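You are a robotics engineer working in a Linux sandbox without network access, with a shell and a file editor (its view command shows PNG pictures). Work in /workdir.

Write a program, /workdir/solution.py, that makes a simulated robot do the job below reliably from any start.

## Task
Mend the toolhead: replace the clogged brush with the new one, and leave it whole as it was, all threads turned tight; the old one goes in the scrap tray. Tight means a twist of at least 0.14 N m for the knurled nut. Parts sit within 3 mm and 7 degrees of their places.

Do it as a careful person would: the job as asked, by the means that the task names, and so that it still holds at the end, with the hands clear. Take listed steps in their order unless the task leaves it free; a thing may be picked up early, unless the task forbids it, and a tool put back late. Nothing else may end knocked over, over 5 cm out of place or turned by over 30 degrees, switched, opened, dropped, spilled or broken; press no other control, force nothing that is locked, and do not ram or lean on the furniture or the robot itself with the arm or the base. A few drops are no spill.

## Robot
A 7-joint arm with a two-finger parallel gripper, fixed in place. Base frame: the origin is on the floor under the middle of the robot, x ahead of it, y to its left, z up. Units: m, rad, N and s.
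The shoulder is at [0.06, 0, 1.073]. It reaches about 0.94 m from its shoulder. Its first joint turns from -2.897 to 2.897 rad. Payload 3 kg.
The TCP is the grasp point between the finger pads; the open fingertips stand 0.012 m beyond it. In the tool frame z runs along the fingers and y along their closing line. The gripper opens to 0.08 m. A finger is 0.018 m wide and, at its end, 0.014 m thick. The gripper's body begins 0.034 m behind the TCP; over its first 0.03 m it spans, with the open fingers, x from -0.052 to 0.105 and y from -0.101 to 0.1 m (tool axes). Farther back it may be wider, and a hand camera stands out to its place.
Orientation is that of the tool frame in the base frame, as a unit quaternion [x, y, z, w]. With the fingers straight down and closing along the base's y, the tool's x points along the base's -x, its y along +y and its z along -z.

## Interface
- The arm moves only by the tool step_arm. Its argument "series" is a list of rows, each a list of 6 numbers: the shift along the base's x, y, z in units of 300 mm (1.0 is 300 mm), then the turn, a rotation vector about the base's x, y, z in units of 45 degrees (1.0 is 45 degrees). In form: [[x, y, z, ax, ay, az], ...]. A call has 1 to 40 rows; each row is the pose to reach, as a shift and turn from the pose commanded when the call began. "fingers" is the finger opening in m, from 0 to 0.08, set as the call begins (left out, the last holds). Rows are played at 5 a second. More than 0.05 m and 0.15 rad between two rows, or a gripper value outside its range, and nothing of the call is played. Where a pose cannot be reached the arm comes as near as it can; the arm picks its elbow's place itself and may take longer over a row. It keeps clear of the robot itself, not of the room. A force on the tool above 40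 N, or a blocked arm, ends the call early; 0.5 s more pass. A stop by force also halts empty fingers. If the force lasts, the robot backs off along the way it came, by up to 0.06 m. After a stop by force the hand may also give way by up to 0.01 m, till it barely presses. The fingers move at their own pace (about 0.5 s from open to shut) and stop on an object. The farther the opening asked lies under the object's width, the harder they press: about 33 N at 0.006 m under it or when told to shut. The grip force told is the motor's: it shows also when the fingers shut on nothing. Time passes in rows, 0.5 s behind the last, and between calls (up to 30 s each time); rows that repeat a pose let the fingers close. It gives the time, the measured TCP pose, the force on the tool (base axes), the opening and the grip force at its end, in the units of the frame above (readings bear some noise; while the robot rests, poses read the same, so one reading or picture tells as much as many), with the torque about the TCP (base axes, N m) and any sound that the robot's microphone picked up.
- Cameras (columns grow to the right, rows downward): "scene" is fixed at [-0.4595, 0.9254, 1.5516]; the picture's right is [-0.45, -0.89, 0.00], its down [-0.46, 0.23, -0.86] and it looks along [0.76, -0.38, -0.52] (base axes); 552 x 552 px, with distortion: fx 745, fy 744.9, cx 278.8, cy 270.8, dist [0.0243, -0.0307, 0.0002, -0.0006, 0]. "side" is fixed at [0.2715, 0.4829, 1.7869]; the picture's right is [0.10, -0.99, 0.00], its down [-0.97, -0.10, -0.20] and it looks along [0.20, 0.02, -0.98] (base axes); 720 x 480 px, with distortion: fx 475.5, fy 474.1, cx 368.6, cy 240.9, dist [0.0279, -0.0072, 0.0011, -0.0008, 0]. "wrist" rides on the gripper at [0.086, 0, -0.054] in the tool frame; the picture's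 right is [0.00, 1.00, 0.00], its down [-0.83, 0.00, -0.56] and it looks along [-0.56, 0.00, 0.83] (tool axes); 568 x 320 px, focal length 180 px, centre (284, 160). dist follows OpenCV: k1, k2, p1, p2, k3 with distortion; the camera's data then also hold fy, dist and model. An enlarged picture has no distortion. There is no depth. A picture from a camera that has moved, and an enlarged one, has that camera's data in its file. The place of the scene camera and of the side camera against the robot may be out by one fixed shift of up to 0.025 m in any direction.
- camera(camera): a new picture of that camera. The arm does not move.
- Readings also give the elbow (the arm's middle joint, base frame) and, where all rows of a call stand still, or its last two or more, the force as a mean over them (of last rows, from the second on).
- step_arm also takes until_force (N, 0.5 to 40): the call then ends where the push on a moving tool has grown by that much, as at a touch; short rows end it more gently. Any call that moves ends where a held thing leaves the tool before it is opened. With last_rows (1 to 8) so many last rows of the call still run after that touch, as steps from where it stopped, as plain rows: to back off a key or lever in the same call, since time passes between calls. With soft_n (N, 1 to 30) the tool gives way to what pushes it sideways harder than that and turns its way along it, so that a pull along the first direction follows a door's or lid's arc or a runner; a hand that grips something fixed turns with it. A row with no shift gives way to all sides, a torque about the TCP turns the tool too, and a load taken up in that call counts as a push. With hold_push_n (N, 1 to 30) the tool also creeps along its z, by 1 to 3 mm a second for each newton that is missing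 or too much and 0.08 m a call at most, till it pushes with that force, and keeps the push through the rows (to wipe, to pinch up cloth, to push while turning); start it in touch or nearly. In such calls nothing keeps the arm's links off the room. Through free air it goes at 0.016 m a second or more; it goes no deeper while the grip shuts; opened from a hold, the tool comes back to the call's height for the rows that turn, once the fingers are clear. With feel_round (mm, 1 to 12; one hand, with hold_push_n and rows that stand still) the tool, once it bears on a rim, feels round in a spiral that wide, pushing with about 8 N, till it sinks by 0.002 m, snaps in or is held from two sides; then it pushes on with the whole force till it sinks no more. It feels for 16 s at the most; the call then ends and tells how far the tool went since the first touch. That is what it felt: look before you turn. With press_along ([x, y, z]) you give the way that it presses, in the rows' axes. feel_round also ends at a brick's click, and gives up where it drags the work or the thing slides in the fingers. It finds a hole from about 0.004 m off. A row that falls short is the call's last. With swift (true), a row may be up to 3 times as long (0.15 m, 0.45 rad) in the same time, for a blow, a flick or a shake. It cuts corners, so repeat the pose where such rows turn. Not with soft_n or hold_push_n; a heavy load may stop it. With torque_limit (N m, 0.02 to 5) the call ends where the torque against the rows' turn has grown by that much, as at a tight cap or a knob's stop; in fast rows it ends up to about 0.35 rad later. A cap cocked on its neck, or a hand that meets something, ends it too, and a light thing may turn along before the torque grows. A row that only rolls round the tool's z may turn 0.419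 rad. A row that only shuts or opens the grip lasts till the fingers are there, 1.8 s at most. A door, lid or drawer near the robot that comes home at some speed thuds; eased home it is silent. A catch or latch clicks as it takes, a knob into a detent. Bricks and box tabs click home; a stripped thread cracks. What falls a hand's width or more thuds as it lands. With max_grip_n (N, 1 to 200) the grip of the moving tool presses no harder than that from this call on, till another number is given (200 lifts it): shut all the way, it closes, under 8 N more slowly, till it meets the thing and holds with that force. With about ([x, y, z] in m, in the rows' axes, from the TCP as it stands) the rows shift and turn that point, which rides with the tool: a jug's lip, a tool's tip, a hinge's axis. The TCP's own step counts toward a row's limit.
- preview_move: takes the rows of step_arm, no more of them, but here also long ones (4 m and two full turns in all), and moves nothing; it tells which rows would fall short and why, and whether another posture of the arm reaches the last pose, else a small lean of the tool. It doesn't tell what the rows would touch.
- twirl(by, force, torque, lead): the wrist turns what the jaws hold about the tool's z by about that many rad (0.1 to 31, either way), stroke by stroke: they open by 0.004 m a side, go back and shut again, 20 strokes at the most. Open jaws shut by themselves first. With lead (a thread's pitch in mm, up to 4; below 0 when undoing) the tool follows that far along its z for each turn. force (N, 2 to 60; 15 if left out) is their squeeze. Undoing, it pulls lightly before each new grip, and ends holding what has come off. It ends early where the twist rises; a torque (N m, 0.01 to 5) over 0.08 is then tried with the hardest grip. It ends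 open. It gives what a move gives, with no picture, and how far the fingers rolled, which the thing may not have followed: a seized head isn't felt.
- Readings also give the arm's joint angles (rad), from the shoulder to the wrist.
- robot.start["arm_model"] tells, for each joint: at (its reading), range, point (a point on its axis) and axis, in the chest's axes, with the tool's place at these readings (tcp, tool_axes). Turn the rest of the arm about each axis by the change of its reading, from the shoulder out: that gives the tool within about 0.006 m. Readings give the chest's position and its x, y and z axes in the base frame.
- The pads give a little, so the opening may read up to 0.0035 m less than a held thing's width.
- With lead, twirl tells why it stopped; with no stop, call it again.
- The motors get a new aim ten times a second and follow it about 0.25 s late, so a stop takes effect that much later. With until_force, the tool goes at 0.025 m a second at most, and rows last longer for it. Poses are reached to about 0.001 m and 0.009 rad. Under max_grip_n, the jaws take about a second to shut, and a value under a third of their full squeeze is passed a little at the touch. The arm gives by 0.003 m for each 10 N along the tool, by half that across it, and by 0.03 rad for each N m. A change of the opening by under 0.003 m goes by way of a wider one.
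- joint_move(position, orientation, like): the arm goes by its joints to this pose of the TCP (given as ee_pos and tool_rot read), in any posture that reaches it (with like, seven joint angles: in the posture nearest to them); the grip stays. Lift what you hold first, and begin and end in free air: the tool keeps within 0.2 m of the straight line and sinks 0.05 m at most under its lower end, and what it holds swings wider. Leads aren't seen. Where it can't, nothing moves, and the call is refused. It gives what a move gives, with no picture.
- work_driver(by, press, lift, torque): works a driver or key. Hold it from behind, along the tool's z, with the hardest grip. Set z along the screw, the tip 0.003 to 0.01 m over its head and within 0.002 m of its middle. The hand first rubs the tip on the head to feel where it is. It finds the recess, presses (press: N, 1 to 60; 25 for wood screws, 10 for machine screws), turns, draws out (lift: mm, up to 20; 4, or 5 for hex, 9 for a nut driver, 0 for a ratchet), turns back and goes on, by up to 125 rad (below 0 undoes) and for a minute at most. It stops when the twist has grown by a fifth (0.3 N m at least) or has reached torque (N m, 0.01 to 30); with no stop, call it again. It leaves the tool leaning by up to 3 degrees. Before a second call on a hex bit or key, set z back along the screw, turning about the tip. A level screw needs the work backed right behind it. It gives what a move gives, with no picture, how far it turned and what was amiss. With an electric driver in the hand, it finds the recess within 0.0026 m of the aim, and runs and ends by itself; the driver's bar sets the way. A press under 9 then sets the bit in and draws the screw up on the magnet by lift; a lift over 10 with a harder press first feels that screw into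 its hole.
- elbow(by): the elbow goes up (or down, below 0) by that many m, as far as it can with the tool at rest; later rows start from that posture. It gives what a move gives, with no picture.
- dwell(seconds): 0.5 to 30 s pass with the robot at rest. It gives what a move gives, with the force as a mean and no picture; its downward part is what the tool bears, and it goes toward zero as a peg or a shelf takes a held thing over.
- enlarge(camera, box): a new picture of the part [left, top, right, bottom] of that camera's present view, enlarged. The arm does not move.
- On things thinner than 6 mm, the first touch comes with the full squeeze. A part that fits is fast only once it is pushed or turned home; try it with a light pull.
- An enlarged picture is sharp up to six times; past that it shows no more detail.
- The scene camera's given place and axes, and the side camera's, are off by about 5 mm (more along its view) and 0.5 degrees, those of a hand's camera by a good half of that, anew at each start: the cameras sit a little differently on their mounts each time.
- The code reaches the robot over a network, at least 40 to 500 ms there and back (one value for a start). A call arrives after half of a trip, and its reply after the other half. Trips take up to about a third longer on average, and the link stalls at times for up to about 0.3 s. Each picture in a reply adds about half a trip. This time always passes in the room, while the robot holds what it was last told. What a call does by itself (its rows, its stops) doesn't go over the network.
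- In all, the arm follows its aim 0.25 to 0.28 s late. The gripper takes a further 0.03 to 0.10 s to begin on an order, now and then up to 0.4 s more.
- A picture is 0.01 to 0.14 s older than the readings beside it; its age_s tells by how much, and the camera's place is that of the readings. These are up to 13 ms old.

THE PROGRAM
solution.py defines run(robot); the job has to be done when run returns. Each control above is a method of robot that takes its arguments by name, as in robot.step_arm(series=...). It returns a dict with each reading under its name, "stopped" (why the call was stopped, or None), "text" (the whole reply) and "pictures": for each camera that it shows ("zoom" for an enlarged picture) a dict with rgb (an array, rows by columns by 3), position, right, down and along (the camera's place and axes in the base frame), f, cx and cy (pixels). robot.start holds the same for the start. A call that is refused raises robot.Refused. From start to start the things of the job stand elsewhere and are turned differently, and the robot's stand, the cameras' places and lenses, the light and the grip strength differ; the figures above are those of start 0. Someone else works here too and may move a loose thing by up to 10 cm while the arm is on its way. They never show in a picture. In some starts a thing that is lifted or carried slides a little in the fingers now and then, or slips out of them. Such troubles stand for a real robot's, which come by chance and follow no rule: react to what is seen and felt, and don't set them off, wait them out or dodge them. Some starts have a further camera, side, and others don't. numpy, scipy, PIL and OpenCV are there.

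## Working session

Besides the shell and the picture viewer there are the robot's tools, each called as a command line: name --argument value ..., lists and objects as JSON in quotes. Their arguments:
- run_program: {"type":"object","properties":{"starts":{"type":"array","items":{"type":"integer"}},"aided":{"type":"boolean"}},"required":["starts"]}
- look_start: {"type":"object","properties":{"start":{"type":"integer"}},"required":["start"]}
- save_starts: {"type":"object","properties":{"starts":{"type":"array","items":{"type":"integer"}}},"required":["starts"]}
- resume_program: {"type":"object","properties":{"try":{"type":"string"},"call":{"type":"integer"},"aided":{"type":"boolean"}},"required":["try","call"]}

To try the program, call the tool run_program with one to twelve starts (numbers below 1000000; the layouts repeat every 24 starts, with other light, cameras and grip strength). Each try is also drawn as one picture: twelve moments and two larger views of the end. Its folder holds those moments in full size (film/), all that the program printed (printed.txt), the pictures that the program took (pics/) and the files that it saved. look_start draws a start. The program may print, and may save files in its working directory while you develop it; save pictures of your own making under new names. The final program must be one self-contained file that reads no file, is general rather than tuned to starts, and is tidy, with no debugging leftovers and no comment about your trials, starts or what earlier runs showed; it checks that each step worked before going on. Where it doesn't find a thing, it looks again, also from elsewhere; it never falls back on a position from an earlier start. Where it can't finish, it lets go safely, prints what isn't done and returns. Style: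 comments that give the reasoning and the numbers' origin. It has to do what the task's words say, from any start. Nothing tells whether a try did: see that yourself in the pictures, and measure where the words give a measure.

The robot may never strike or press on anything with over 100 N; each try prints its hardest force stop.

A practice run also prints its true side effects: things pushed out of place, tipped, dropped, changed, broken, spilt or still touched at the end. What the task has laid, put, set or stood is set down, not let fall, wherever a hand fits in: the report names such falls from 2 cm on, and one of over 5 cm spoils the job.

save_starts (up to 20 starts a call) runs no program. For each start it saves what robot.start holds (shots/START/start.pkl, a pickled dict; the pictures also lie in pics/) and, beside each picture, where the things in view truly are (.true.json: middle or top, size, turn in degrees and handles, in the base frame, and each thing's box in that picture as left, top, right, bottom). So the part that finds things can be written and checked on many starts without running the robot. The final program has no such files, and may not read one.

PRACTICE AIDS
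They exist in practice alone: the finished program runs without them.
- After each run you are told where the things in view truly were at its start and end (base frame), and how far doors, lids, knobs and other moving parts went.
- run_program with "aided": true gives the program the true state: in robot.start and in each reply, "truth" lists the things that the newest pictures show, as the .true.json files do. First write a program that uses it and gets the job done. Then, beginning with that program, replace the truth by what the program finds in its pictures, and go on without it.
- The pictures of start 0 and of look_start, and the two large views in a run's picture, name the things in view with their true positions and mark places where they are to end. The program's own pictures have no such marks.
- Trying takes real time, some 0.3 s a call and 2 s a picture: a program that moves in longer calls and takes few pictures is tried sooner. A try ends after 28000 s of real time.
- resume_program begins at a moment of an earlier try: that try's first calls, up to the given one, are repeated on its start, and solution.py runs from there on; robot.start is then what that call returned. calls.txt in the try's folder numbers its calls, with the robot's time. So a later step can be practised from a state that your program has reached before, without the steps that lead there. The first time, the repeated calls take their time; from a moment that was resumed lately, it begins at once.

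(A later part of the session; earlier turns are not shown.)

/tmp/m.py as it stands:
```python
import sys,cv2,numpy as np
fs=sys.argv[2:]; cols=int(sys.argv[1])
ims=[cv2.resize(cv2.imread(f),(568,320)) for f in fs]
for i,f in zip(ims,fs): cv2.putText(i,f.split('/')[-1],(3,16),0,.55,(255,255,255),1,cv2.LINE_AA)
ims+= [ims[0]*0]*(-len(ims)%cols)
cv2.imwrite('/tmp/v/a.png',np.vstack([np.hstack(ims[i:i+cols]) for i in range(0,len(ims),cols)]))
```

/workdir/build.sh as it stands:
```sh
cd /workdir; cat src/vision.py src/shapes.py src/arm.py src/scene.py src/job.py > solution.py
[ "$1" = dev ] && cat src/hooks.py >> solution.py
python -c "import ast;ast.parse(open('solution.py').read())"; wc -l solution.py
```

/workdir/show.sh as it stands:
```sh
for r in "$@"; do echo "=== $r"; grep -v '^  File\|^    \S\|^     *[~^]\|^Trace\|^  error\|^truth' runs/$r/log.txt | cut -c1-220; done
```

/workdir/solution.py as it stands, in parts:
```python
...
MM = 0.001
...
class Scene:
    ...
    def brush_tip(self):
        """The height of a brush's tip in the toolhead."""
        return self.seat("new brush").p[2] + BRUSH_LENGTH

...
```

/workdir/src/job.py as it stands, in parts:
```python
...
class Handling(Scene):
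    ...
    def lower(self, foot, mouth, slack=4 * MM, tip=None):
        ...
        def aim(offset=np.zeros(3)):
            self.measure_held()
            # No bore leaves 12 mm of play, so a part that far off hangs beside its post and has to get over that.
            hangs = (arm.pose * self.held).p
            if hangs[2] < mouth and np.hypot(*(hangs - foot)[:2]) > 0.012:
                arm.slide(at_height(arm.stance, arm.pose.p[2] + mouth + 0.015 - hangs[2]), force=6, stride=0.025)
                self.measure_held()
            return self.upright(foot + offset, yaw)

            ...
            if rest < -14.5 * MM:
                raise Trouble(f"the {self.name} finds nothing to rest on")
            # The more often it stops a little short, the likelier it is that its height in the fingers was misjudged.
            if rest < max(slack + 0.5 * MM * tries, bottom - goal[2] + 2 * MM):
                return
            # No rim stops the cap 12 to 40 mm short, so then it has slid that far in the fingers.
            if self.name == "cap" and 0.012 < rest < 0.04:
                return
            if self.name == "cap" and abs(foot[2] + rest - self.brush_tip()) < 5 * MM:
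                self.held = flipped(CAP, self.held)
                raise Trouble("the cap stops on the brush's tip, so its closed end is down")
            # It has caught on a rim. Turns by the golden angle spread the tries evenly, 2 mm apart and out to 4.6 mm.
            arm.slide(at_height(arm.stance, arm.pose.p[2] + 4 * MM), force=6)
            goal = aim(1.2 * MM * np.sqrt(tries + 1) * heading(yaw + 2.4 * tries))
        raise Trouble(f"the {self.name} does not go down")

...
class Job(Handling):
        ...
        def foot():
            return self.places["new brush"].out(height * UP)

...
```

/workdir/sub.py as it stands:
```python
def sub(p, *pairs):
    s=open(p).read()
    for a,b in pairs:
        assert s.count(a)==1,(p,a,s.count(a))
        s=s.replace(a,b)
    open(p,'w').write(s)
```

```bash
cd /workdir && bash show.sh 053_start243 | grep -v TOUCH | sed -n '/== take buffer/,$p' | cut -c1-170 | head -170
```

```text
== take buffer call 138 t 313 real 620 cpu 29 
  #141 at [0.4743 0.4747 0.8393] yaw 194 (rel 145) tilt 50 slack 0.260
  #142 measure buffer ok sup 0.96 [0.79 0.51] d=[ 0.1  1.1 -0. ] err [ 0.4  0.8 -0.8] tilt 0/0
  #156 shut ['buffer', 'sleeve'] w 0.0203 [-0.0091 -0.      0.0077] [ 0.76  0.   -0.65]
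== rings_on call 160 t 343 real 649 cpu 31 
  #162 at [0.471  0.5921 0.8133] yaw 170 (rel 115) tilt 50 slack 0.118
  #163 measure new brush ok sup 0.94  d=[ 0.  -0.3  0. ] err [ 1.1  0.8 -1.2] tilt 0/0
  #164 held buffer sup 0.67 dfoot=[-1.9  0.1  1. ] swing 0.020 side -0.001 err [-68.1 129.3  92.2] tilt 1/0
  #169 held buffer sup 0.75 dfoot=[-1.7 -0.1  1.3] swing -0.021 side -0.001 err [ -3.  119.1  48.5] tilt 1/0
  #181 lowered buffer off [-0.3  0.5  7.9]
  #186 measure buffer NO sup 0.69 [0.31 0.4 ] d=[-0.5  1.2  0. ] err [ -3.5 119.  -26.8] tilt 0/0
Trouble: the buffer is not where it was put
   #190 elbow [0.1846, 0.1955, 1.3053] [1.119, 0.534, -0.269, 1.691, 0.169, 0.935, -0.981] None
   #190 elbow p=[0.4852, 0.5226, 0.9367] w=0.0602/0.1 F=[0.5, -0.2, -0.7]  {'out of reach, approached as far as the arm can': 'row 1'}
== find sleeve call 190 t 382 real 697 cpu 33 lost ['buffer', 'sleeve']
  #194 on_posts sleeve [([0.474, 0.475, 0.833], 'err [   4.3 -117.3   25.2] tilt 0/0')]
  #198 locate sleeve NO sup 0.97 [0.] d=[   3.5 -116.6   13.4] err [   4.5 -116.9   24.6] tilt 1/0
  #198 on_floor sleeve r=0.200 [([0.476, 0.602, 0.802], 'err [ 6.1  9.8 -6.2] tilt 90/0')]
  #203 on_floor sleeve r=0.018 [([0.462, 0.594, 0.809], 'err [-7.9  1.8  1.2] tilt 0/0')]
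  #203 locate sleeve ok sup 0.92 [0.94] d=[ -0.5   1.  -12.1] err [ 0.4  0.8 -0.9] tilt 2/0
== find buffer call 203 t 414 real 727 cpu 38 lost ['buffer']
  #209 on_posts buffer [([0.474, 0.475, 0.833], 'err [ 0.3  0.7 -0.8] tilt 0/0'), ([0.474, 0.475, 0.833], 'err [ 0.3  0.7 -0.8] tilt 0/0')]
  #213 locate buffer ok sup 0.98 [0.98] d=[   3.5 -116.6   25.3] err [ 0.6  1.2 -1.5] tilt 0/0
== take sleeve call 213 t 440 real 748 cpu 41 
     best cost 3.1 [0.4702 0.5929 0.8133 2.6227 0.87  ]
  #216 at [0.4702 0.5929 0.8133] yaw 150 (rel 95) tilt 50 slack 0.067
  #217 measure sleeve ok sup 0.93 [0.95] d=[0.1 0.1 0. ] err [ 0.5  1.  -0.9] tilt 2/0
  #230 shut ['sleeve'] w 0.0200 [-0.0086 -0.      0.0079] [ 0.74  0.   -0.67]
== park sleeve call 236 t 476 real 780 cpu 42 
     best cost 21.9 [ 0.7298  0.2551  0.751  -1.2944  0.8347]
     best cost 21.7 [0.3447 0.5302 0.751  3.0845 0.8347]
     best cost 23.9 [ 0.7298  0.3201  0.751  -1.2125  0.8347]
     best cost 21.9 [ 0.7398  0.1951  0.751  -1.2043  0.8347]
     best cost 27.5 [0.7097 0.3802 0.751  3.2343 0.8347]
     best cost 21.7 [0.7797 0.1503 0.751  2.5616 0.8347]
     best cost 21.7 [0.7897 0.2302 0.751  2.6614 0.8347]
     best cost 21.7 [0.7847 0.2903 0.751  2.5622 0.8347]
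     best cost 21.9 [ 0.6848  0.1701  0.751  -1.0434  0.8347]
     best cost 21.7 [0.3347 0.4702 0.751  2.6995 0.8347]
     best cost 21.7 [0.7897 0.0902 0.751  2.6534 0.8347]
     best cost 21.7 [0.7247 0.1253 0.751  2.1929 0.8347]
     best cost 22.2 [ 0.6749  0.2301  0.751  -0.9511  0.8347]
     best cost 30.7 [0.6597 0.3452 0.751  2.7035 0.8347]
     best cost 21.7 [0.8297 0.1853 0.751  2.592  0.8347]
     best cost 25.6 [0.3197 0.5851 0.751  3.8578 0.8347]
     best cost 21.7 [0.2847 0.5052 0.751  2.6352 0.8347]
     best cost 22.7 [0.7697 0.3653 0.751  2.482  0.8347]
     best cost 30.7 [0.6547 0.4052 0.751  2.7793 0.8347]
     best cost 21.8 [0.0848 0.7801 0.751  4.244  0.8347]
     best cost 21.7 [0.3497 0.4102 0.751  2.6132 0.8347]
     best cost 21.7 [0.8397 0.1252 0.751  2.6896 0.8347]
     best cost 21.7 [0.7347 0.0653 0.751  2.4522 0.8347]
     best cost 30.8 [0.4097 0.7302 0.751  3.6544 0.8347]
     best cost 28.0 [0.3148 0.6451 0.751  4.4232 0.8347]
     best cost 21.8 [0.2597 0.5602 0.751  3.584  0.8347]
     best cost 21.9 [0.3797 0.5802 0.751  3.5974 0.8347]
     best cost 21.8 [0.1447 0.7752 0.751  3.4687 0.8347]
     best cost 22.3 [0.6598 0.1153 0.751  1.4984 0.8347]
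     best cost 30.8 [0.3497 0.7152 0.751  3.3671 0.8347]
  #238 at [0.3497 0.4102 0.751 ] yaw 150 (rel 95) tilt 48 slack 0.259
  #239 held sleeve sup 0.98 dfoot=[ 0.8  0.  -1. ] swing 0.057 side 0.001 err [0.4 0.5 0.1] tilt 3/2
  #247 held sleeve sup 0.97 dfoot=[ 0.1  0.1 -0.1] swing 0.001 side -0.000 err [0.8 0.3 0.3] tilt 0/1
  #251 lowered sleeve off [0.2 1.  6.2]
  #255 measure sleeve ok sup 0.89 [0.49] d=[-0.8  2.1 -0. ] err [-0.   0.3 -0.8] tilt 0/0
== take buffer call 255 t 512 real 825 cpu 47 
  #257 at [0.4745 0.4751 0.8386] yaw 194 (rel 145) tilt 50 slack 0.259
  #258 measure buffer ok sup 0.95 [0.94] d=[0.1 0.  0. ] err [ 0.7  1.2 -1.5] tilt 0/0
  #269 shut ['buffer'] w 0.0196 [-0.0097  0.      0.0079] [ 0.76  0.   -0.65]
== rings_on call 273 t 540 real 851 cpu 48 
     best cost 3.0 [0.4714 0.5917 0.8139 2.9704 0.8652]
     best cost 3.0 [0.4714 0.5917 0.8319 2.9704 0.8652]
  #275 at [0.4714 0.5917 0.8139] yaw 170 (rel 115) tilt 50 slack 0.118
  #276 measure new brush ok sup 0.96  d=[-0.3  0.9  0. ] err [ 0.8  0.7 -1.2] tilt 0/0
  #277 held buffer sup 0.92 dfoot=[ 0.2 -0.3 -1.6] swing 0.033 side 0.001 err [ 0.6  1.  -0.9] tilt 2/0
  #281 held buffer sup 0.97 dfoot=[-0.1  0.3 -0.3] swing 0.010 side 0.001 err [ 0.4  0.5 -1.4] tilt 1/2
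  #295 lowered buffer off [-1.2 -0.7  0.6]
  #299 measure buffer ok sup 0.96 [0.95] d=[ 0.2 -0.3 -0. ] err [ 1.   0.5 -0.8] tilt 0/0
== take old brush call 299 t 575 real 896 cpu 51 
  #303 at [0.4743 0.4747 0.8593] yaw 104 (rel 55) tilt -45 slack 0.233
  #304 measure old brush ok sup 0.91  d=[-0.5  0.3 -0. ] err [ 0.8 -0.  -1.2] tilt 0/0
  #317 shut ['old brush'] w 0.0066 [0.0637 0.     0.0634] [-0.7   0.   -0.71]
== into_tray call 324 t 608 real 927 cpu 53 
  #325 held old brush sup 0.89 dfoot=[-0.5  0.1 -0.4] swing -0.001 side -0.001 err [ 0.7  0.2 -1.4] tilt 0/0
  #328 at [0.5175 0.3023 0.7603] yaw 156 (rel 123) tilt 35 slack 0.278
  #329 measure tray ok sup 0.81  d=[ 2.  -0.7  0. ] err [ 0.5  0.4 -1.5] tilt 0/0
  #330 held old brush sup 0.83 dfoot=[ 0.5  0.1 -0.7] swing -0.007 side -0.002 err [0.5 0.6 0.3] tilt 81/80
  #345 measure old brush ok sup 0.90  d=[-5.9 -3.8 -0. ] err [ 0.6 -0.2  0.7] tilt 96/96
== take sleeve call 345 t 646 real 980 cpu 57 
  #348 at [0.349  0.4123 0.7558] yaw 140 (rel 85) tilt 40 slack 0.248
  #349 measure sleeve ok sup 0.95 [0.63] d=[0.2 0.6 0. ] err [ 0.2  0.9 -0.8] tilt 0/0
  #364 shut ['sleeve'] w 0.0197 [-0.0107 -0.      0.0132] [ 0.64  0.   -0.77]
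   #367 step_arm p=[0.349, 0.4123, 0.8236] w=0.0000/32.3 F=[-0.5, 0.1, -0.7] stopped in row 2: the held thing left the tool 
Trouble: a part slipped from the fingers
   #368 dwell p=[0.349, 0.4124, 0.8236] w=0.0000/32.2 F=[-0.05, -0.04, 0.23]  
   #374 elbow [0.1244, 0.1274, 1.3667] [0.979, 0.194, 0.183, 2.225, -0.796, 1.117, -0.773] None
   #374 elbow p=[0.3498, 0.4113, 0.9361] w=0.0447/0.0 F=[0.2, 0.3, -0.1]  {'out of reach, approached as far as the arm can': 'row 1'}
== find sleeve call 374 t 692 real 1022 cpu 59 lost ['sleeve']
  #379 on_posts sleeve []
  #379 on_floor sleeve r=0.200 [([0.344, 0.417, 0.745], 'err [ 0.2  2.2 -0.8] tilt 0/0')]
  #383 on_floor sleeve r=0.018 [([0.344, 0.415, 0.745], 'err [ 0.2  0.2 -0.8] tilt 0/0')]
  #383 locate sleeve ok sup 0.92 [0.52] d=[ -4.6   4.  -68.1] err [ 0.6  1.2 -1.6] tilt 1/0
== take sleeve call 383 t 714 real 1043 cpu 63 
  #387 at [0.3445 0.4162 0.7558] yaw 141 (rel 85) tilt 40 slack 0.247
  #388 measure sleeve ok sup 0.92 [0.64] d=[-0.2  0.   0. ] err [ 0.4  1.2 -1.6] tilt 1/0
  #403 shut ['sleeve'] w 0.0194 [-0.0108 -0.      0.013 ] [ 0.64  0.   -0.77]
== rings_on call 411 t 758 real 1089 cpu 65 
  #414 at [0.4708 0.5927 0.8303] yaw 220 (rel 165) tilt 40 slack 0.173
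  #415 measure new brush ok sup 0.87 [0.98] d=[0.3 0.3 0. ] err [ 0.   0.1 -1.2] tilt 0/0
  #416 held sleeve sup 0.98 dfoot=[ 1.   0.1 -1.3] swing 0.032 side -0.001 err [0.6 0.8 0.1] tilt 2/1
  #419 held sleeve sup 0.96 dfoot=[-0. -0.  0.] swing -0.001 side -0.002 err [-0.1  1.  -0.3] tilt 1/2
  #429 lowered sleeve off [-0.3 -0.7  0.8]
  #433 measure sleeve ok sup 0.97 [0.85] d=[ 0.5 -0.6  0. ] err [ 0.5  0.4 -0.8] tilt 0/0
== take new brush call 433 t 791 real 1133 cpu 67 
  #436 at [0.471  0.5931 0.8423] yaw 160 (rel 105) tilt 0 slack 0.081
  #437 measure new brush ok sup 0.82 [0.86 0.89] d=[1.1 0.6 0. ] err [ 1.1  0.7 -1.2] tilt 0/0
  #445 shut ['new brush', 'buffer', 'sleeve'] w 0.0060 [-0.0002  0.      0.0993] [ 0.  0. -1.]
== brush_in call 453 t 822 real 1172 cpu 70 
  #456 at [0.4741 0.4747 0.8686] yaw 164 (rel 115) tilt 0 slack 0.173
  #457 held new brush sup 0.85 dfoot=[-0.9  0.1 -0.6] swing 0.006 side -0.002 err [ 0.3  1.  -0.7] tilt 0/0
  #463 held new brush sup 0.82 dfoot=[-0.1  0.1 -0.1] swing 0.002 side -0.004 err [ 1.  1. -1.] tilt 0/0
  #474 lowered new brush off [0.5 0.1 1.1]
  #477 measure new brush ok sup 0.87 [0.87 0.79] d=[ 1.1  0.6 -0. ] err [ 0.4  0.3 -1.2] tilt 0/0
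== take nut call 477 t 851 real 1231 cpu 74 
  #480 at [0.612  0.4672 0.7853] yaw 185 (rel 145) tilt 0 slack 0.075
  #481 measure nut ok sup 0.93  d=[0.1 0.  0. ] err [ 1.1  1.2 -0.7] tilt 0/0
  #491 shut ['nut'] w 0.0307 [ 0.0001 -0.      0.0456] [-0.  0. -1.]
== nut_on call 499 t 885 real 1278 cpu 76 
  #502 at [0.4743 0.4747 0.8569] yaw 184 (rel 135) tilt -0 slack 0.173
  #503 held nut sup 0.95 dfoot=[-0.4  0.1 -2. ] swing 0.008 side -0.002 err [1.1 0.4 0. ] tilt 0/0
  #518 lowered nut off [ 0.2 -0.5  1.5]
  #521 measure nut ok sup 0.95  d=[0.3 0.1 0. ] err [ 0.6  0.8 -0.2] tilt 0/0
== tighten call 521 t 909 real 1333 cpu 78 
  #524 at [0.4743 0.4747 0.8623] yaw 95 (rel 46) tilt 0 slack 0.173
  #525 measure nut ok sup 0.94  d=[-0.3 -0.2  0. ] err [ 0.3  0.5 -0.2] tilt 0/0
   #534 twirl p=[0.4739, 0.4732, 0.8604] w=0.0482/0.1 F=[-0.28, 0.04, 0.15]  {'fingers rolled': 7.505, 'strokes': 4}
   #538 twirl p=[0.4739, 0.4734, 0.8603] w=0.0480/0.1 F=[0.14, 0.05, -0.07]  {'fingers rolled': 7.505, 'strokes': 4}
   #542 twirl p=[0.4742, 0.474, 0.8606] w=0.0480/0.0 F=[0.27, -0.09, -0.13] the twist at the wrist rose to the torque asked for {'fingers rolled': 6.126, 'strokes': 4}
  #549 locate nut ok sup 0.96  d=[ 0.  -0.1 -5.3] err [ 0.3  0.5 -0.4] tilt 0/0
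== take cap call 549 t 1047 real 1600 cpu 80 
  #552 at [0.2509 0.6866 0.8543] yaw -11 (rel -85) tilt 0 slack 0.090
  #553 measure cap ok sup 0.78  d=[-1.1 -0.1  0. ] err [-0.2  0.5 -0.3] tilt 0/0
   INJECTED SLIDE
  #564 shut ['cap'] w 0.0422 [0.0001 0.     0.0777] [ 0.  0. -1.]
== cap_on call 571 t 1077 real 1635 cpu 81 
  #574 at [0.4744 0.4747 0.871 ] yaw -6 (rel -55) tilt 0 slack 0.173
  #575 held cap sup 0.36 dfoot=[ 1.4  0.9 -0.8] swing -0.008 side -0.007 err [ 6.8  1.7 -0.8] tilt 1/9
Trouble: the cap stops on the brush's tip, so its closed end is down
   #583 dwell p=[0.475, 0.4739, 0.9838] w=0.0422/42.2 F=[-0.32, -0.19, -0.21]  
   #585 elbow [0.164, 0.1427, 1.3478] [1.051, 0.318, -0.218, 1.843, 0.084, 0.986, 0.901] None
   #585 elbow p=[0.4745, 0.4741, 0.9987] w=0.0422/42.0 F=[-1.4, -0.4, -0.1]  {'out of reach, approached as far as the arm can': 'row 1'}
== lay_handy cap call 585 t 1098 real 1692 cpu 84 
  #586 held cap sup 0.49 dfoot=[ 0.5 -1.1 -1.5] swing 6.258 side 0.008 err [ 8.6  0.2 72.3] tilt 178/12
  #591 at [0.2495 0.6862 0.8363] yaw 169 (rel 95) tilt -72 slack 0.025
  #592 held cap sup 0.56 dfoot=[ 2.5 -0.8 -1.1] swing 0.011 side 0.047 err [ 53.4 -11.6  15.6] tilt 89/60
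  #606 measure cap NO sup 0.12  d=[-12.5  -5.9   0. ] err [66.6 32.6 -0.7] tilt 90/90
Trouble: the cap is not where it was put
   #610 elbow [0.1622, 0.1989, 1.3087] [1.005, 0.504, 0.25, 1.738, -0.147, 0.918, -0.789] None
   #610 elbow p=[0.2853, 0.6242, 0.9352] w=0.0799/0.0 F=[0.4, 0.2, 0.2]  {'out of reach, approached as far as the arm can': 'row 1'}
== find cap call 610 t 1146 real 1766 cpu 88 lost ['cap']
  #612 glance moved=False {'cap': 'err [78.8 36.2 -0.7] tilt 90/90'}
  #614 glance moved=False {'cap': 'err [78.8 36.2 -0.7] tilt 90/90'}
  #614 on_posts cap []
  #614 on_floor cap r=0.200 [([0.169, 0.648, 0.761], 'err [-2.3 -1.2 -0.7] tilt 90/90'), ([0.444, 0.518, 0.764], 'err [ 272.7 -131.2    2.3] tilt 90/90'), ([0.149, 0.593,
  #619 on_floor cap r=0.018 [([0.169, 0.65, 0.761], 'err [-2.3  0.8 -0.7] tilt 90/90')]
  #619 locate cap ok sup 0.71  d=[-185.6  -17.8   -0.6] err [ 0.5  0.4 -1.1] tilt 90/90
== take cap call 619 t 1171 real 1801 cpu 99 
  #623 at [0.1405 0.6556 0.7608] yaw 169 (rel 86) tilt 0 slack 0.133
  #624 measure cap ok sup 0.75  d=[ 0.5 -0.1 -0. ] err [ 0.9  0.4 -1.1] tilt 90/90
  #636 shut ['cap'] w 0.0423 [-0.0227  0.     -0.0001] [ 1.    0.   -0.01]
== lay_handy cap call 644 t 1215 real 1850 cpu 100 
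```

```bash
cd /workdir && for s in 237 238 239 241 242 244; do echo "## $s"; bash show.sh 053_start$s | sed -n '/INJECTED/,/== last_look/p' | cut -c1-150 | grep -v ' at \|^==' ; done; bash show.sh 053_start246 | sed -n '/INJECTED/,/== nut_off/p' | cut -c1-150
```

```text
## 237
   INJECTED SLIDE
  #344 shut ['cap'] w 0.0428 [-0.0003  0.      0.0783] [-0.  0. -1.]
  #353 held cap sup 0.69 dfoot=[12.8 -1.4 -1.1] swing -0.121 side 0.011 err [-0.3  0.7 -0.4] tilt 7/7
  #355 held cap sup 0.73 dfoot=[ 0.  -0.2  0.1] swing -0.002 side 0.014 err [-0.6  0.2 -0.2] tilt 7/7
   #374 step_arm p=[0.4734, 0.5471, 0.9095] w=0.0428/39.6 F=[-0.9, -0.2, 1.9] stopped in row 1: TOUCH 
   #375 step_arm p=[0.4732, 0.5467, 0.9088] w=0.0428/40.0 F=[0.3, 0.0, 0.0] stopped in row 1: TOUCH {'heard': 'snap'}
  #375 lowered cap off [ 0.1 -0.6  1.5]
   #376 step_arm p=[0.4738, 0.5473, 0.9088] w=0.0428/40.0 F=[-0.1, -1.0, 0.2] stopped in row 6: TOUCH 
   #379 dwell p=[0.4729, 0.5475, 0.9182] w=0.0428/40.0 F=[0.14, -1.27, -2.86]  
  #384 measure cap ok sup 0.74  d=[0.2 0.2 0. ] err [ 0.4  0.5 -1.2] tilt 0/0
## 238
   INJECTED SLIDE
  #362 shut ['cap'] w 0.0426 [0.0002 0.     0.0784] [-0.  0. -1.]
  #371 held cap sup 0.64 dfoot=[-13.8  -0.8  -2.2] swing 0.140 side 0.003 err [-0.5  1.   0.7] tilt 8/7
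  #373 held cap sup 0.69 dfoot=[-0.3  0.1  0.4] swing -0.006 side 0.001 err [-0.3  0.7  0.3] tilt 7/7
   #390 step_arm p=[0.439, 0.5112, 0.9157] w=0.0426/34.4 F=[0.1, 0.3, 0.5] stopped in row 1: TOUCH 
   #391 step_arm p=[0.4392, 0.5113, 0.9156] w=0.0426/35.2 F=[-0.6, 0.4, 1.0] stopped in row 1: TOUCH 
  #393 held cap sup 0.61 dfoot=[-0.1 -0.2 -0.1] swing 0.000 side 0.004 err [-0.1  0.5 -0.3] tilt 0/0
   #395 step_arm p=[0.4406, 0.5113, 0.9157] w=0.0426/34.9 F=[0.5, -0.6, 0.7] stopped in row 1: TOUCH 
   #396 step_arm p=[0.4407, 0.5103, 0.9156] w=0.0426/34.2 F=[-1.0, 0.3, -0.5] stopped in row 1: TOUCH 
  #398 held cap sup 0.63 dfoot=[ 0.2 -0.2 -0. ] swing -0.002 side 0.005 err [0.3 0.6 0.5] tilt 0/0
   #402 step_arm p=[0.4377, 0.5123, 0.9159] w=0.0426/34.9 F=[0.3, -0.5, 0.2] stopped in row 1: TOUCH 
   #403 step_arm p=[0.4377, 0.5122, 0.9159] w=0.0426/35.2 F=[0.4, -0.3, 1.1] stopped in row 1: TOUCH 
  #405 held cap sup 0.59 dfoot=[ 0.2 -0.   0.1] swing -0.002 side 0.006 err [-0.5  0.4  0.7] tilt 0/0
   #410 step_arm p=[0.4389, 0.5095, 0.9081] w=0.0426/35.1 F=[1.1, 0.2, -2.0] stopped in row 1: TOUCH {'heard': 'snap'}
   #411 step_arm p=[0.4391, 0.5095, 0.908] w=0.0426/34.6 F=[-0.6, -0.4, 0.0] stopped in row 1: TOUCH 
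  #411 lowered cap off [-0.5 -1.5  0.8]
   #412 step_arm p=[0.4397, 0.5099, 0.9082] w=0.0426/35.1 F=[0.2, 0.4, 1.8] stopped in row 6: TOUCH 
   #415 dwell p=[0.4385, 0.5091, 0.918] w=0.0426/35.1 F=[-0.15, 0.0, -2.69]  
  #420 measure cap ok sup 0.72  d=[-0.1 -1.1 -0. ] err [ 0.4  0.  -0.7] tilt 0/0
## 239
   INJECTED SLIDE
  #375 shut ['cap'] w 0.0428 [-0.0005  0.      0.0777] [ 0.01  0.   -1.  ]
  #386 held cap sup 0.67 dfoot=[-15.2  -0.9  -4.1] swing 0.142 side 0.008 err [-0.   0.9  1.4] tilt 8/8
  #388 held cap sup 0.71 dfoot=[-0.1 -0.1  0.2] swing -0.002 side 0.010 err [0.4 1.1 1. ] tilt 8/8
   #410 step_arm p=[0.4387, 0.6518, 0.9077] w=0.0428/35.0 F=[0.2, 0.2, 0.4] stopped in row 1: TOUCH 
   #411 step_arm p=[0.4387, 0.6518, 0.9077] w=0.0428/34.8 F=[-0.3, -0.2, 1.5] stopped in row 1: TOUCH 
  #411 lowered cap off [0.6 0.  2.1]
   #412 step_arm p=[0.4392, 0.6519, 0.9066] w=0.0428/35.4 F=[0.2, -1.6, 1.6] stopped in row 6: TOUCH {'heard': 'snap'}
   #415 dwell p=[0.4384, 0.652, 0.9174] w=0.0428/35.2 F=[-0.12, 0.47, -2.94]  
  #420 measure cap ok sup 0.57  d=[-0.7 -0.3 -0. ] err [-0.3  1.   0.1] tilt 0/0
## 241
   INJECTED SLIDE
  #354 shut ['cap'] w 0.0426 [0.0007 0.     0.0788] [ 0.  0. -1.]
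  #365 held cap sup 0.58 dfoot=[-1.  -0.3  1.2] swing -0.001 side 0.007 err [0.6 1.3 0.2] tilt 0/1
   #383 step_arm p=[0.4745, 0.6178, 0.9124] w=0.0426/26.6 F=[0.2, -0.9, 1.3] stopped in row 1: TOUCH 
   #384 step_arm p=[0.474, 0.6173, 0.9122] w=0.0426/27.0 F=[-0.3, -0.3, 1.1] stopped in row 1: TOUCH 
  #384 lowered cap off [0.2 0.8 1. ]
   #385 step_arm p=[0.4748, 0.6169, 0.9114] w=0.0426/27.3 F=[0.3, -0.7, 2.6] stopped in row 7: TOUCH {'heard': 'snap'}
   #388 dwell p=[0.4742, 0.6168, 0.9221] w=0.0426/26.7 F=[-0.02, -0.05, -2.6]  
  #393 measure cap ok sup 0.75  d=[-0.9 -0.2 -0. ] err [-0.6  0.9  0.6] tilt 0/0
## 242
   INJECTED SLIDE
  #351 shut ['cap'] w 0.0435 [-0.0004  0.      0.0777] [ 0.  0. -1.]
  #363 held cap sup 0.71 dfoot=[ 0.1  0.4 -9.1] swing 0.001 side -0.007 err [-0.5 -1.   0.7] tilt 0/0
   #381 step_arm p=[0.4384, 0.508, 0.901] w=0.0435/34.5 F=[0.3, -0.4, 1.2] stopped in row 1: TOUCH 
   #382 step_arm p=[0.4384, 0.508, 0.901] w=0.0435/33.3 F=[0.4, 1.2, 0.1] stopped in row 1: TOUCH 
  #382 lowered cap off [-0.1 -0.1  2.5]
   #383 step_arm p=[0.4387, 0.5083, 0.8998] w=0.0435/34.1 F=[0.0, -0.5, 1.8] stopped in row 6: TOUCH {'heard': 'snap'}
   #386 dwell p=[0.4382, 0.5084, 0.9089] w=0.0435/34.0 F=[-0.45, 1.52, -2.84]  
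   #388 step_arm p=[0.4383, 0.508, 0.8997] w=0.0435/33.8 F=[0.7, 1.0, -0.2] stopped in row 1: TOUCH 
  #391 measure cap ok sup 0.78  d=[ 0.3 -0.4  0. ] err [ 0.3 -0.8 -0.7] tilt 0/0
## 244
   INJECTED SLIDE
  #372 shut ['cap'] w 0.0425 [-0.0246  0.      0.0799] [ 0.29  0.   -0.96]
  #383 held cap sup 0.43 dfoot=[-1.5  0.2 -0.7] swing 0.013 side -0.000 err [ 0.  -0.3 -3. ] tilt 1/0
   #400 step_arm p=[0.5794, 0.5797, 0.9121] w=0.0425/42.9 F=[-0.8, 0.2, 0.6] stopped in row 1: TOUCH 
   #401 step_arm p=[0.5793, 0.5797, 0.912] w=0.0425/42.5 F=[-0.5, -0.8, 0.5] stopped in row 1: TOUCH 
  #401 lowered cap off [-0.5  0.3  3.3]
   #402 step_arm p=[0.5799, 0.5797, 0.9107] w=0.0425/43.0 F=[-0.2, -0.2, 0.6] stopped in row 6: TOUCH {'heard': 'snap'}
   #405 dwell p=[0.5793, 0.5799, 0.9214] w=0.0425/42.8 F=[0.17, 0.41, -2.53]  
  #410 measure cap ok sup 0.67  d=[-0.6 -0.1  0. ] err [-0.1  0.2 -0.4] tilt 0/0
   INJECTED SLIDE
  #32 shut ['cap'] w 0.0419 [-0.0242  0.      0.0792] [ 0.29  0.   -0.96]
   #33 step_arm p=[0.5458, 0.6151, 0.9183] w=0.0418/38.3 F=[0.7, -0.3, 0.1]  {'heard': 'pop'}
   #35 dwell p=[0.5451, 0.6154, 0.9251] w=0.0418/37.8 F=[-0.06, 0.09, -0.39]  
== park cap call 40 t 83 real 129 cpu 22 
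  #43 at [0.7846 0.2952 0.8237] yaw 207 (rel 185) tilt 17 slack 0.073
  #44 held cap sup 0.50 dfoot=[-0.6 -1.  -0.3] swing 0.005 side 0.008 err [ 1.  -0.2  0.1] tilt 1/1
  #50 held cap sup 0.55 dfoot=[-0.1 -0.2  0.3] swing -0.001 side 0.011 err [ 0.8 -0.4 -0.4] tilt 1/1
   #55 step_arm p=[0.7848, 0.2946, 0.8595] w=0.0418/38.0 F=[-0.1, 0.1, 0.8] stopped in row 1: TOUCH 
   #56 step_arm p=[0.7858, 0.2945, 0.8598] w=0.0418/37.7 F=[0.3, -0.4, 1.3] stopped in row 1: TOUCH 
  #56 lowered cap off [ 0.5  0.2 -0.1]
  #59 measure cap ok sup 0.43  d=[-0.1 -0.5  0. ] err [ 0.7 -0.2  1.2] tilt 0/0
== nut_off call 59 t 114 real 173 cpu 27 
```

```bash
cd /workdir && cat > /tmp/e2.py <<'E'
from sub import sub
sub('src/job.py',('''            # No bore leaves 12 mm of play, so a part that far off hangs beside its post and has to get over that.
''','''            # A part that has swung over 12 mm aside may hang beside its post, and has to get over that first.
'''),('''            if self.name == "cap" and abs(foot[2] + rest - self.brush_tip()) < 5 * MM:
''','''            # A cap that has slid can stop at this height on the nut's rim too, but gets past that in a few tries.
            if self.name == "cap" and tries > 4 and abs(foot[2] + rest - self.brush_tip()) < 5 * MM:
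'''))
E
PYTHONPATH=. python /tmp/e2.py && bash build.sh && awk 'length>120' solution.py | wc -l; grep -n -i 'debug\|trial\|start [0-9]\|run [0-9]\|TODO\|open(\x27\|pickle\|truth' solution.py; python -m pyflakes solution.py 2>&1 | head; cp solution.py old/solution_054.py; cp -r src old/src_v2k
```

```text
2070 solution.py
0
python3.13: No module named pyflakes
grep: warning: stray \ before x
```

run_program --starts '[249,250,251,252,253,254,255,256,257,258,259,260]'

```text
start 249: the program ran to its end; ended at 835 s after 397 calls; force stops 0; side effects: none; picture: runs/054_start249/film.png
truly, at the start (base frame, m): new brush middle [0.365, 0.582, 0.806], turned -49.0 degrees; knurled nut middle [0.509, 0.438, 0.834], turned -45.0 degrees; storage cap middle [0.509, 0.438, 0.849], turned -45.0 degrees; clogged brush middle [0.509, 0.438, 0.832], turned -45.0 degrees; scrap tray top [0.738, 0.173, 0.744], turned -10.0 degrees; brush block middle [0.342, 0.609, 0.766], turned -49.0 degrees
truly, at the end (base frame, m): new brush middle [0.508, 0.439, 0.832], turned -64.0 degrees; knurled nut middle [0.509, 0.439, 0.834], turned -56.0 degrees; storage cap middle [0.509, 0.439, 0.849], turned -55.0 degrees; clogged brush middle [0.732, 0.177, 0.752], turned 64.0 degrees; scrap tray top [0.74, 0.176, 0.744], turned -10.0 degrees; scrap tray middle [0.74, 0.176, 0.755], turned -10.0 degrees; toolhead body middle [0.509, 0.439, 0.783], turned -45.0 degrees; leaflet middle [0.768, 0.51, 0.873], turned -45.0 degrees
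The toolhead is mended, and the old brush is in the tray.

start 250: the program ran to its end; ended at 996 s after 450 calls; force stops 0; side effects: none; picture: runs/054_start250/film.png
truly, at the start (base frame, m): new brush middle [0.326, 0.521, 0.806], turned -84.0 degrees; knurled nut middle [0.438, 0.438, 0.834], turned -45.0 degrees; storage cap middle [0.438, 0.438, 0.849], turned -45.0 degrees; clogged brush middle [0.438, 0.438, 0.832], turned -45.0 degrees; scrap tray top [0.672, 0.322, 0.744], turned -70.0 degrees; brush block middle [0.322, 0.555, 0.766], turned -84.0 degrees; toolhead body middle [0.438, 0.438, 0.783], turned -45.0 degrees
truly, at the end (base frame, m): new brush middle [0.438, 0.438, 0.832], turned -90.0 degrees; knurled nut middle [0.438, 0.438, 0.834], turned -19.0 degrees; storage cap middle [0.438, 0.438, 0.849], turned -65.0 degrees; clogged brush middle [0.67, 0.324, 0.752], turned 40.0 degrees; scrap tray top [0.672, 0.323, 0.744], turned -70.0 degrees; scrap tray middle [0.672, 0.323, 0.755], turned -70.0 degrees; toolhead body middle [0.438, 0.438, 0.783], turned -46.0 degrees; brush block middle [0.322, 0.555, 0.766], turned -84.0 degrees
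Trouble: the hand met something on its way down
The toolhead is mended, and the old brush is in the tray.

start 251: the program ran to its end; ended at 865 s after 397 calls; force stops 0; side effects: none; picture: runs/054_start251/film.png
truly, at the start (base frame, m): new brush middle [0.449, 0.602, 0.806], turned -64.0 degrees; knurled nut middle [0.544, 0.544, 0.834], turned -45.0 degrees; storage cap middle [0.544, 0.544, 0.849], turned -45.0 degrees; clogged brush middle [0.544, 0.544, 0.832], turned -45.0 degrees; scrap tray top [0.793, 0.338, 0.744], turned -32.0 degrees
truly, at the end (base frame, m): new brush middle [0.543, 0.545, 0.832], turned -64.0 degrees; knurled nut middle [0.545, 0.545, 0.834], turned -44.0 degrees; storage cap middle [0.545, 0.545, 0.849], turned -54.0 degrees; clogged brush middle [0.789, 0.339, 0.752], turned 70.0 degrees; scrap tray top [0.793, 0.339, 0.744], turned -32.0 degrees; scrap tray middle [0.793, 0.339, 0.755], turned -32.0 degrees; toolhead body middle [0.545, 0.545, 0.783], turned -44.0 degrees
The toolhead is mended, and the old brush is in the tray.

start 252: the program ran to its end; ended at 802 s after 426 calls; force stops 0; side effects: none; picture: runs/054_start252/film.png
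truly, at the start (base frame, m): new brush middle [0.415, 0.628, 0.806], turned -60.0 degrees; knurled nut middle [0.474, 0.544, 0.834], turned -45.0 degrees; storage cap middle [0.474, 0.544, 0.849], turned -45.0 degrees; clogged brush middle [0.474, 0.544, 0.832], turned -45.0 degrees; scrap tray top [0.703, 0.399, 0.744], turned -11.0 degrees; toolhead body middle [0.474, 0.544, 0.783], turned -45.0 degrees; scrap tray middle [0.703, 0.399, 0.755], turned -11.0 degrees; brush block middle [0.397, 0.659, 0.766], turned -60.0 degrees
truly, at the end (base frame, m): new brush middle [0.474, 0.545, 0.832], turned -70.0 degrees; knurled nut middle [0.474, 0.545, 0.834], turned -2.0 degrees; storage cap middle [0.474, 0.545, 0.849], turned -76.0 degrees; clogged brush middle [0.7, 0.402, 0.752], turned 68.0 degrees; scrap tray top [0.703, 0.399, 0.744], turned -11.0 degrees; scrap tray middle [0.703, 0.399, 0.755], turned -11.0 degrees; toolhead body middle [0.474, 0.545, 0.783], turned -44.0 degrees; brush block middle [0.398, 0.659, 0.766], turned -60.0 degrees
Trouble: the fingers missed the nut
The toolhead is mended, and the old brush is in the tray.

start 253: the program ran to its end; ended at 778 s after 416 calls; force stops 0; side effects: none; picture: runs/054_start253/film.png
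truly, at the start (base frame, m): new brush middle [0.487, 0.795, 0.806], turned -34.0 degrees; knurled nut middle [0.58, 0.58, 0.834], turned -45.0 degrees; storage cap middle [0.58, 0.58, 0.849], turned -45.0 degrees; clogged brush middle [0.58, 0.58, 0.832], turned -45.0 degrees; scrap tray top [0.682, 0.419, 0.744], turned -79.0 degrees; scrap tray middle [0.682, 0.419, 0.755], turned -79.0 degrees
truly, at the end (base frame, m): new brush middle [0.579, 0.579, 0.832], turned -35.0 degrees; knurled nut middle [0.58, 0.58, 0.834], turned -10.0 degrees; storage cap middle [0.58, 0.58, 0.849], turned -34.0 degrees; clogged brush middle [0.675, 0.42, 0.752], turned 66.0 degrees; scrap tray top [0.68, 0.417, 0.744], turned -80.0 degrees; scrap tray middle [0.68, 0.417, 0.755], turned -80.0 degrees; toolhead body middle [0.58, 0.58, 0.783], turned -44.0 degrees
The toolhead is mended, and the old brush is in the tray.

start 254: the program ran to its end; ended at 912 s after 450 calls; force stops 0; side effects: none; picture: runs/054_start254/film.png
truly, at the start (base frame, m): new brush middle [0.438, 0.748, 0.806], turned -25.0 degrees; knurled nut middle [0.544, 0.615, 0.834], turned -45.0 degrees; storage cap middle [0.544, 0.615, 0.849], turned -45.0 degrees; clogged brush middle [0.544, 0.615, 0.832], turned -45.0 degrees; scrap tray top [0.641, 0.416, 0.744], turned -32.0 degrees
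truly, at the end (base frame, m): new brush middle [0.545, 0.615, 0.832], turned -28.0 degrees; knurled nut middle [0.544, 0.615, 0.834], turned 41.0 degrees; storage cap middle [0.544, 0.615, 0.849], turned -35.0 degrees; clogged brush middle [0.64, 0.422, 0.752], turned 76.0 degrees; scrap tray top [0.641, 0.417, 0.744], turned -33.0 degrees; scrap tray middle [0.641, 0.417, 0.755], turned -33.0 degrees; toolhead body middle [0.544, 0.615, 0.783], turned -45.0 degrees
The toolhead is mended, and the old brush is in the tray.

start 255: the program ran to its end; ended at 963 s after 420 calls; force stops 0; side effects: none; picture: runs/054_start255/film.png
truly, at the start (base frame, m): new brush middle [0.64, 0.248, 0.806], turned -113.0 degrees; knurled nut middle [0.72, 0.05, 0.834], turned -90.0 degrees; storage cap middle [0.72, 0.05, 0.849], turned -90.0 degrees; clogged brush middle [0.72, 0.05, 0.832], turned -90.0 degrees; scrap tray top [0.687, -0.279, 0.744], turned -112.0 degrees; brush block middle [0.653, 0.28, 0.766], turned -113.0 degrees; toolhead body middle [0.72, 0.05, 0.783], turned -90.0 degrees
truly, at the end (base frame, m): new brush middle [0.641, 0.249, 0.806], turned -117.0 degrees; rubber buffer middle [0.641, 0.25, 0.808], turned -96.0 degrees; brass sleeve middle [0.641, 0.25, 0.82], turned -93.0 degrees; knurled nut middle [0.763, 0.174, 0.762], turned 136.0 degrees; storage cap middle [0.792, -0.15, 0.794], turned -106.0 degrees; clogged brush middle [0.687, -0.281, 0.752], turned 171.0 degrees; scrap tray top [0.688, -0.278, 0.744], turned -112.0 degrees; brush block middle [0.653, 0.28, 0.766], turned -113.0 degrees
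Trouble: a part slipped from the fingers
Stopping: the sleeve is nowhere to be seen
Not done: the new brush is not fitted; the buffer is not fitted; the sleeve is not fitted; the nut is not fitted; the cap is not fitted

start 256: the program ran to its end; ended at 889 s after 449 calls; force stops 0; side effects: none; picture: runs/054_start256/film.png
truly, at the start (base frame, m): new brush middle [0.216, 0.773, 0.806], turned -56.0 degrees; knurled nut middle [0.403, 0.615, 0.834], turned -45.0 degrees; storage cap middle [0.403, 0.615, 0.849], turned -45.0 degrees; clogged brush middle [0.403, 0.615, 0.832], turned -45.0 degrees; scrap tray top [0.629, 0.474, 0.744], turned -38.0 degrees
truly, at the end (base frame, m): new brush middle [0.402, 0.615, 0.832], turned -56.0 degrees; knurled nut middle [0.403, 0.615, 0.834], turned -10.0 degrees; storage cap middle [0.403, 0.615, 0.849], turned -76.0 degrees; clogged brush middle [0.627, 0.475, 0.752], turned 77.0 degrees; scrap tray top [0.63, 0.474, 0.744], turned -38.0 degrees; scrap tray middle [0.63, 0.474, 0.755], turned -38.0 degrees; toolhead body middle [0.403, 0.615, 0.783], turned -46.0 degrees
Trouble: a part slipped from the fingers
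The toolhead is mended, and the old brush is in the tray.

start 257: the program ran to its end; ended at 947 s after 432 calls; force stops 0; side effects: none; picture: runs/054_start257/film.png
truly, at the start (base frame, m): new brush middle [0.39, 0.667, 0.806], turned -60.0 degrees; knurled nut middle [0.438, 0.58, 0.834], turned -45.0 degrees; storage cap middle [0.438, 0.58, 0.849], turned -45.0 degrees; clogged brush middle [0.438, 0.58, 0.832], turned -45.0 degrees; scrap tray top [0.685, 0.407, 0.744], turned -80.0 degrees; toolhead body middle [0.438, 0.58, 0.783], turned -45.0 degrees; brush block middle [0.373, 0.698, 0.766], turned -60.0 degrees
truly, at the end (base frame, m): new brush middle [0.44, 0.579, 0.832], turned -55.0 degrees; knurled nut middle [0.439, 0.58, 0.834], turned -6.0 degrees; storage cap middle [0.439, 0.58, 0.849], turned -74.0 degrees; clogged brush middle [0.683, 0.411, 0.752], turned 48.0 degrees; scrap tray top [0.684, 0.407, 0.744], turned -80.0 degrees; scrap tray middle [0.684, 0.407, 0.755], turned -80.0 degrees; toolhead body middle [0.439, 0.58, 0.783], turned -45.0 degrees; leaflet middle [0.695, 0.775, 0.873], turned -36.0 degrees
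The toolhead is mended, and the old brush is in the tray.

start 258: the program ran to its end; ended at 955 s after 438 calls; force stops 0; side effects: none; picture: runs/054_start258/film.png
truly, at the start (base frame, m): new brush middle [0.282, 0.663, 0.806], turned -7.0 degrees; knurled nut middle [0.474, 0.544, 0.834], turned -45.0 degrees; storage cap middle [0.474, 0.544, 0.849], turned -45.0 degrees; clogged brush middle [0.474, 0.544, 0.832], turned -45.0 degrees; scrap tray top [0.736, 0.365, 0.744], turned -63.0 degrees; toolhead body middle [0.474, 0.544, 0.783], turned -45.0 degrees
truly, at the end (base frame, m): new brush middle [0.474, 0.545, 0.832], turned -7.0 degrees; knurled nut middle [0.474, 0.545, 0.834], turned -48.0 degrees; storage cap middle [0.474, 0.545, 0.849], turned -77.0 degrees; clogged brush middle [0.734, 0.37, 0.752], turned 52.0 degrees; scrap tray top [0.737, 0.365, 0.744], turned -63.0 degrees; scrap tray middle [0.737, 0.365, 0.755], turned -63.0 degrees; toolhead body middle [0.474, 0.545, 0.783], turned -45.0 degrees
The toolhead is mended, and the old brush is in the tray.

start 259: the program ran to its end; ended at 819 s after 399 calls; force stops 0; side effects: none; picture: runs/054_start259/film.png
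truly, at the start (base frame, m): new brush middle [0.314, 0.57, 0.806], turned -43.0 degrees; knurled nut middle [0.438, 0.509, 0.834], turned -45.0 degrees; storage cap middle [0.438, 0.509, 0.849], turned -45.0 degrees; clogged brush middle [0.438, 0.509, 0.832], turned -45.0 degrees; scrap tray top [0.713, 0.325, 0.744], turned -30.0 degrees; brush block middle [0.288, 0.594, 0.766], turned -43.0 degrees; toolhead body middle [0.438, 0.509, 0.783], turned -45.0 degrees
truly, at the end (base frame, m): new brush middle [0.438, 0.508, 0.832], turned -45.0 degrees; knurled nut middle [0.438, 0.509, 0.834], turned -14.0 degrees; storage cap middle [0.438, 0.509, 0.849], turned -76.0 degrees; clogged brush middle [0.708, 0.328, 0.752], turned 61.0 degrees; scrap tray top [0.714, 0.325, 0.744], turned -30.0 degrees; scrap tray middle [0.714, 0.325, 0.755], turned -30.0 degrees; toolhead body middle [0.438, 0.509, 0.783], turned -45.0 degrees
The toolhead is mended, and the old brush is in the tray.

start 260: the program ran to its end; ended at 740 s after 407 calls; force stops 0; side effects: none; picture: runs/054_start260/film.png
truly, at the start (base frame, m): new brush middle [0.106, 0.726, 0.806], turned -82.0 degrees; knurled nut middle [0.191, 0.615, 0.834], turned -45.0 degrees; storage cap middle [0.191, 0.615, 0.849], turned -45.0 degrees; clogged brush middle [0.191, 0.615, 0.832], turned -45.0 degrees; scrap tray top [0.488, 0.514, 0.744], turned -15.0 degrees; toolhead body middle [0.191, 0.615, 0.783], turned -45.0 degrees
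truly, at the end (base frame, m): new brush middle [0.192, 0.614, 0.832], turned -82.0 degrees; knurled nut middle [0.191, 0.615, 0.834], turned -11.0 degrees; storage cap middle [0.191, 0.615, 0.849], turned -75.0 degrees; clogged brush middle [0.487, 0.517, 0.752], turned 144.0 degrees; scrap tray top [0.49, 0.517, 0.744], turned -15.0 degrees; scrap tray middle [0.49, 0.517, 0.755], turned -15.0 degrees; toolhead body middle [0.191, 0.615, 0.783], turned -45.0 degrees
The toolhead is mended, and the old brush is in the tray.
```

```bash
cd /workdir; cd runs/054_start255; grep -n 'elbow\|twirl' calls.txt;  ls pics | grep png | sort -n | awk -F_ '$1>=250' | tr '\n' ' '
```

```text
264:264 487.1 s elbow
254_zoom.png 259_wrist.png 260_zoom.png 261_zoom.png 278_zoom.png 281_wrist.png 282_zoom.png 304_wrist.png 307_wrist.png 311_zoom.png 314_zoom.png 318_zoom.png 320_zoom.png 325_wrist.png 327_wrist.png 330_zoom.png 333_zoom.png 336_zoom.png 338_zoom.png 342_zoom.png 344_zoom.png 347_zoom.png 351_zoom.png 354_wrist.png 356_wrist.png 359_wrist.png 361_wrist.png 366_zoom.png 369_zoom.png 373_zoom.png 376_zoom.png 380_zoom.png 382_zoom.png 384_wrist.png 386_wrist.png 389_wrist.png 391_wrist.png 396_zoom.png 399_zoom.png 402_zoom.png 404_zoom.png 409_wrist.png 412_wrist.png 414_zoom.png 417_zoom.png 420_wrist.png 422_wrist.png 426_zoom.png 428_zoom.png 431_wrist.png 434_wrist.png 437_zoom.png 439_zoom.png 442_wrist.png 445_wrist.png 448_zoom.png 451_zoom.png 454_wrist.png 456_wrist.png 459_wrist.png 462_wrist.png 465_zoom.png 467_zoom.png 
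```

```bash
cd /workdir/runs/054_start255/pics && python /tmp/m.py 3 282_zoom.png 304_wrist.png 307_wrist.png 311_zoom.png 314_zoom.png 318_zoom.png 320_zoom.png 325_wrist.png 327_wrist.png 330_zoom.png 333_zoom.png 336_zoom.png 342_zoom.png 347_zoom.png 354_wrist.png
```

```text
(no output)
```

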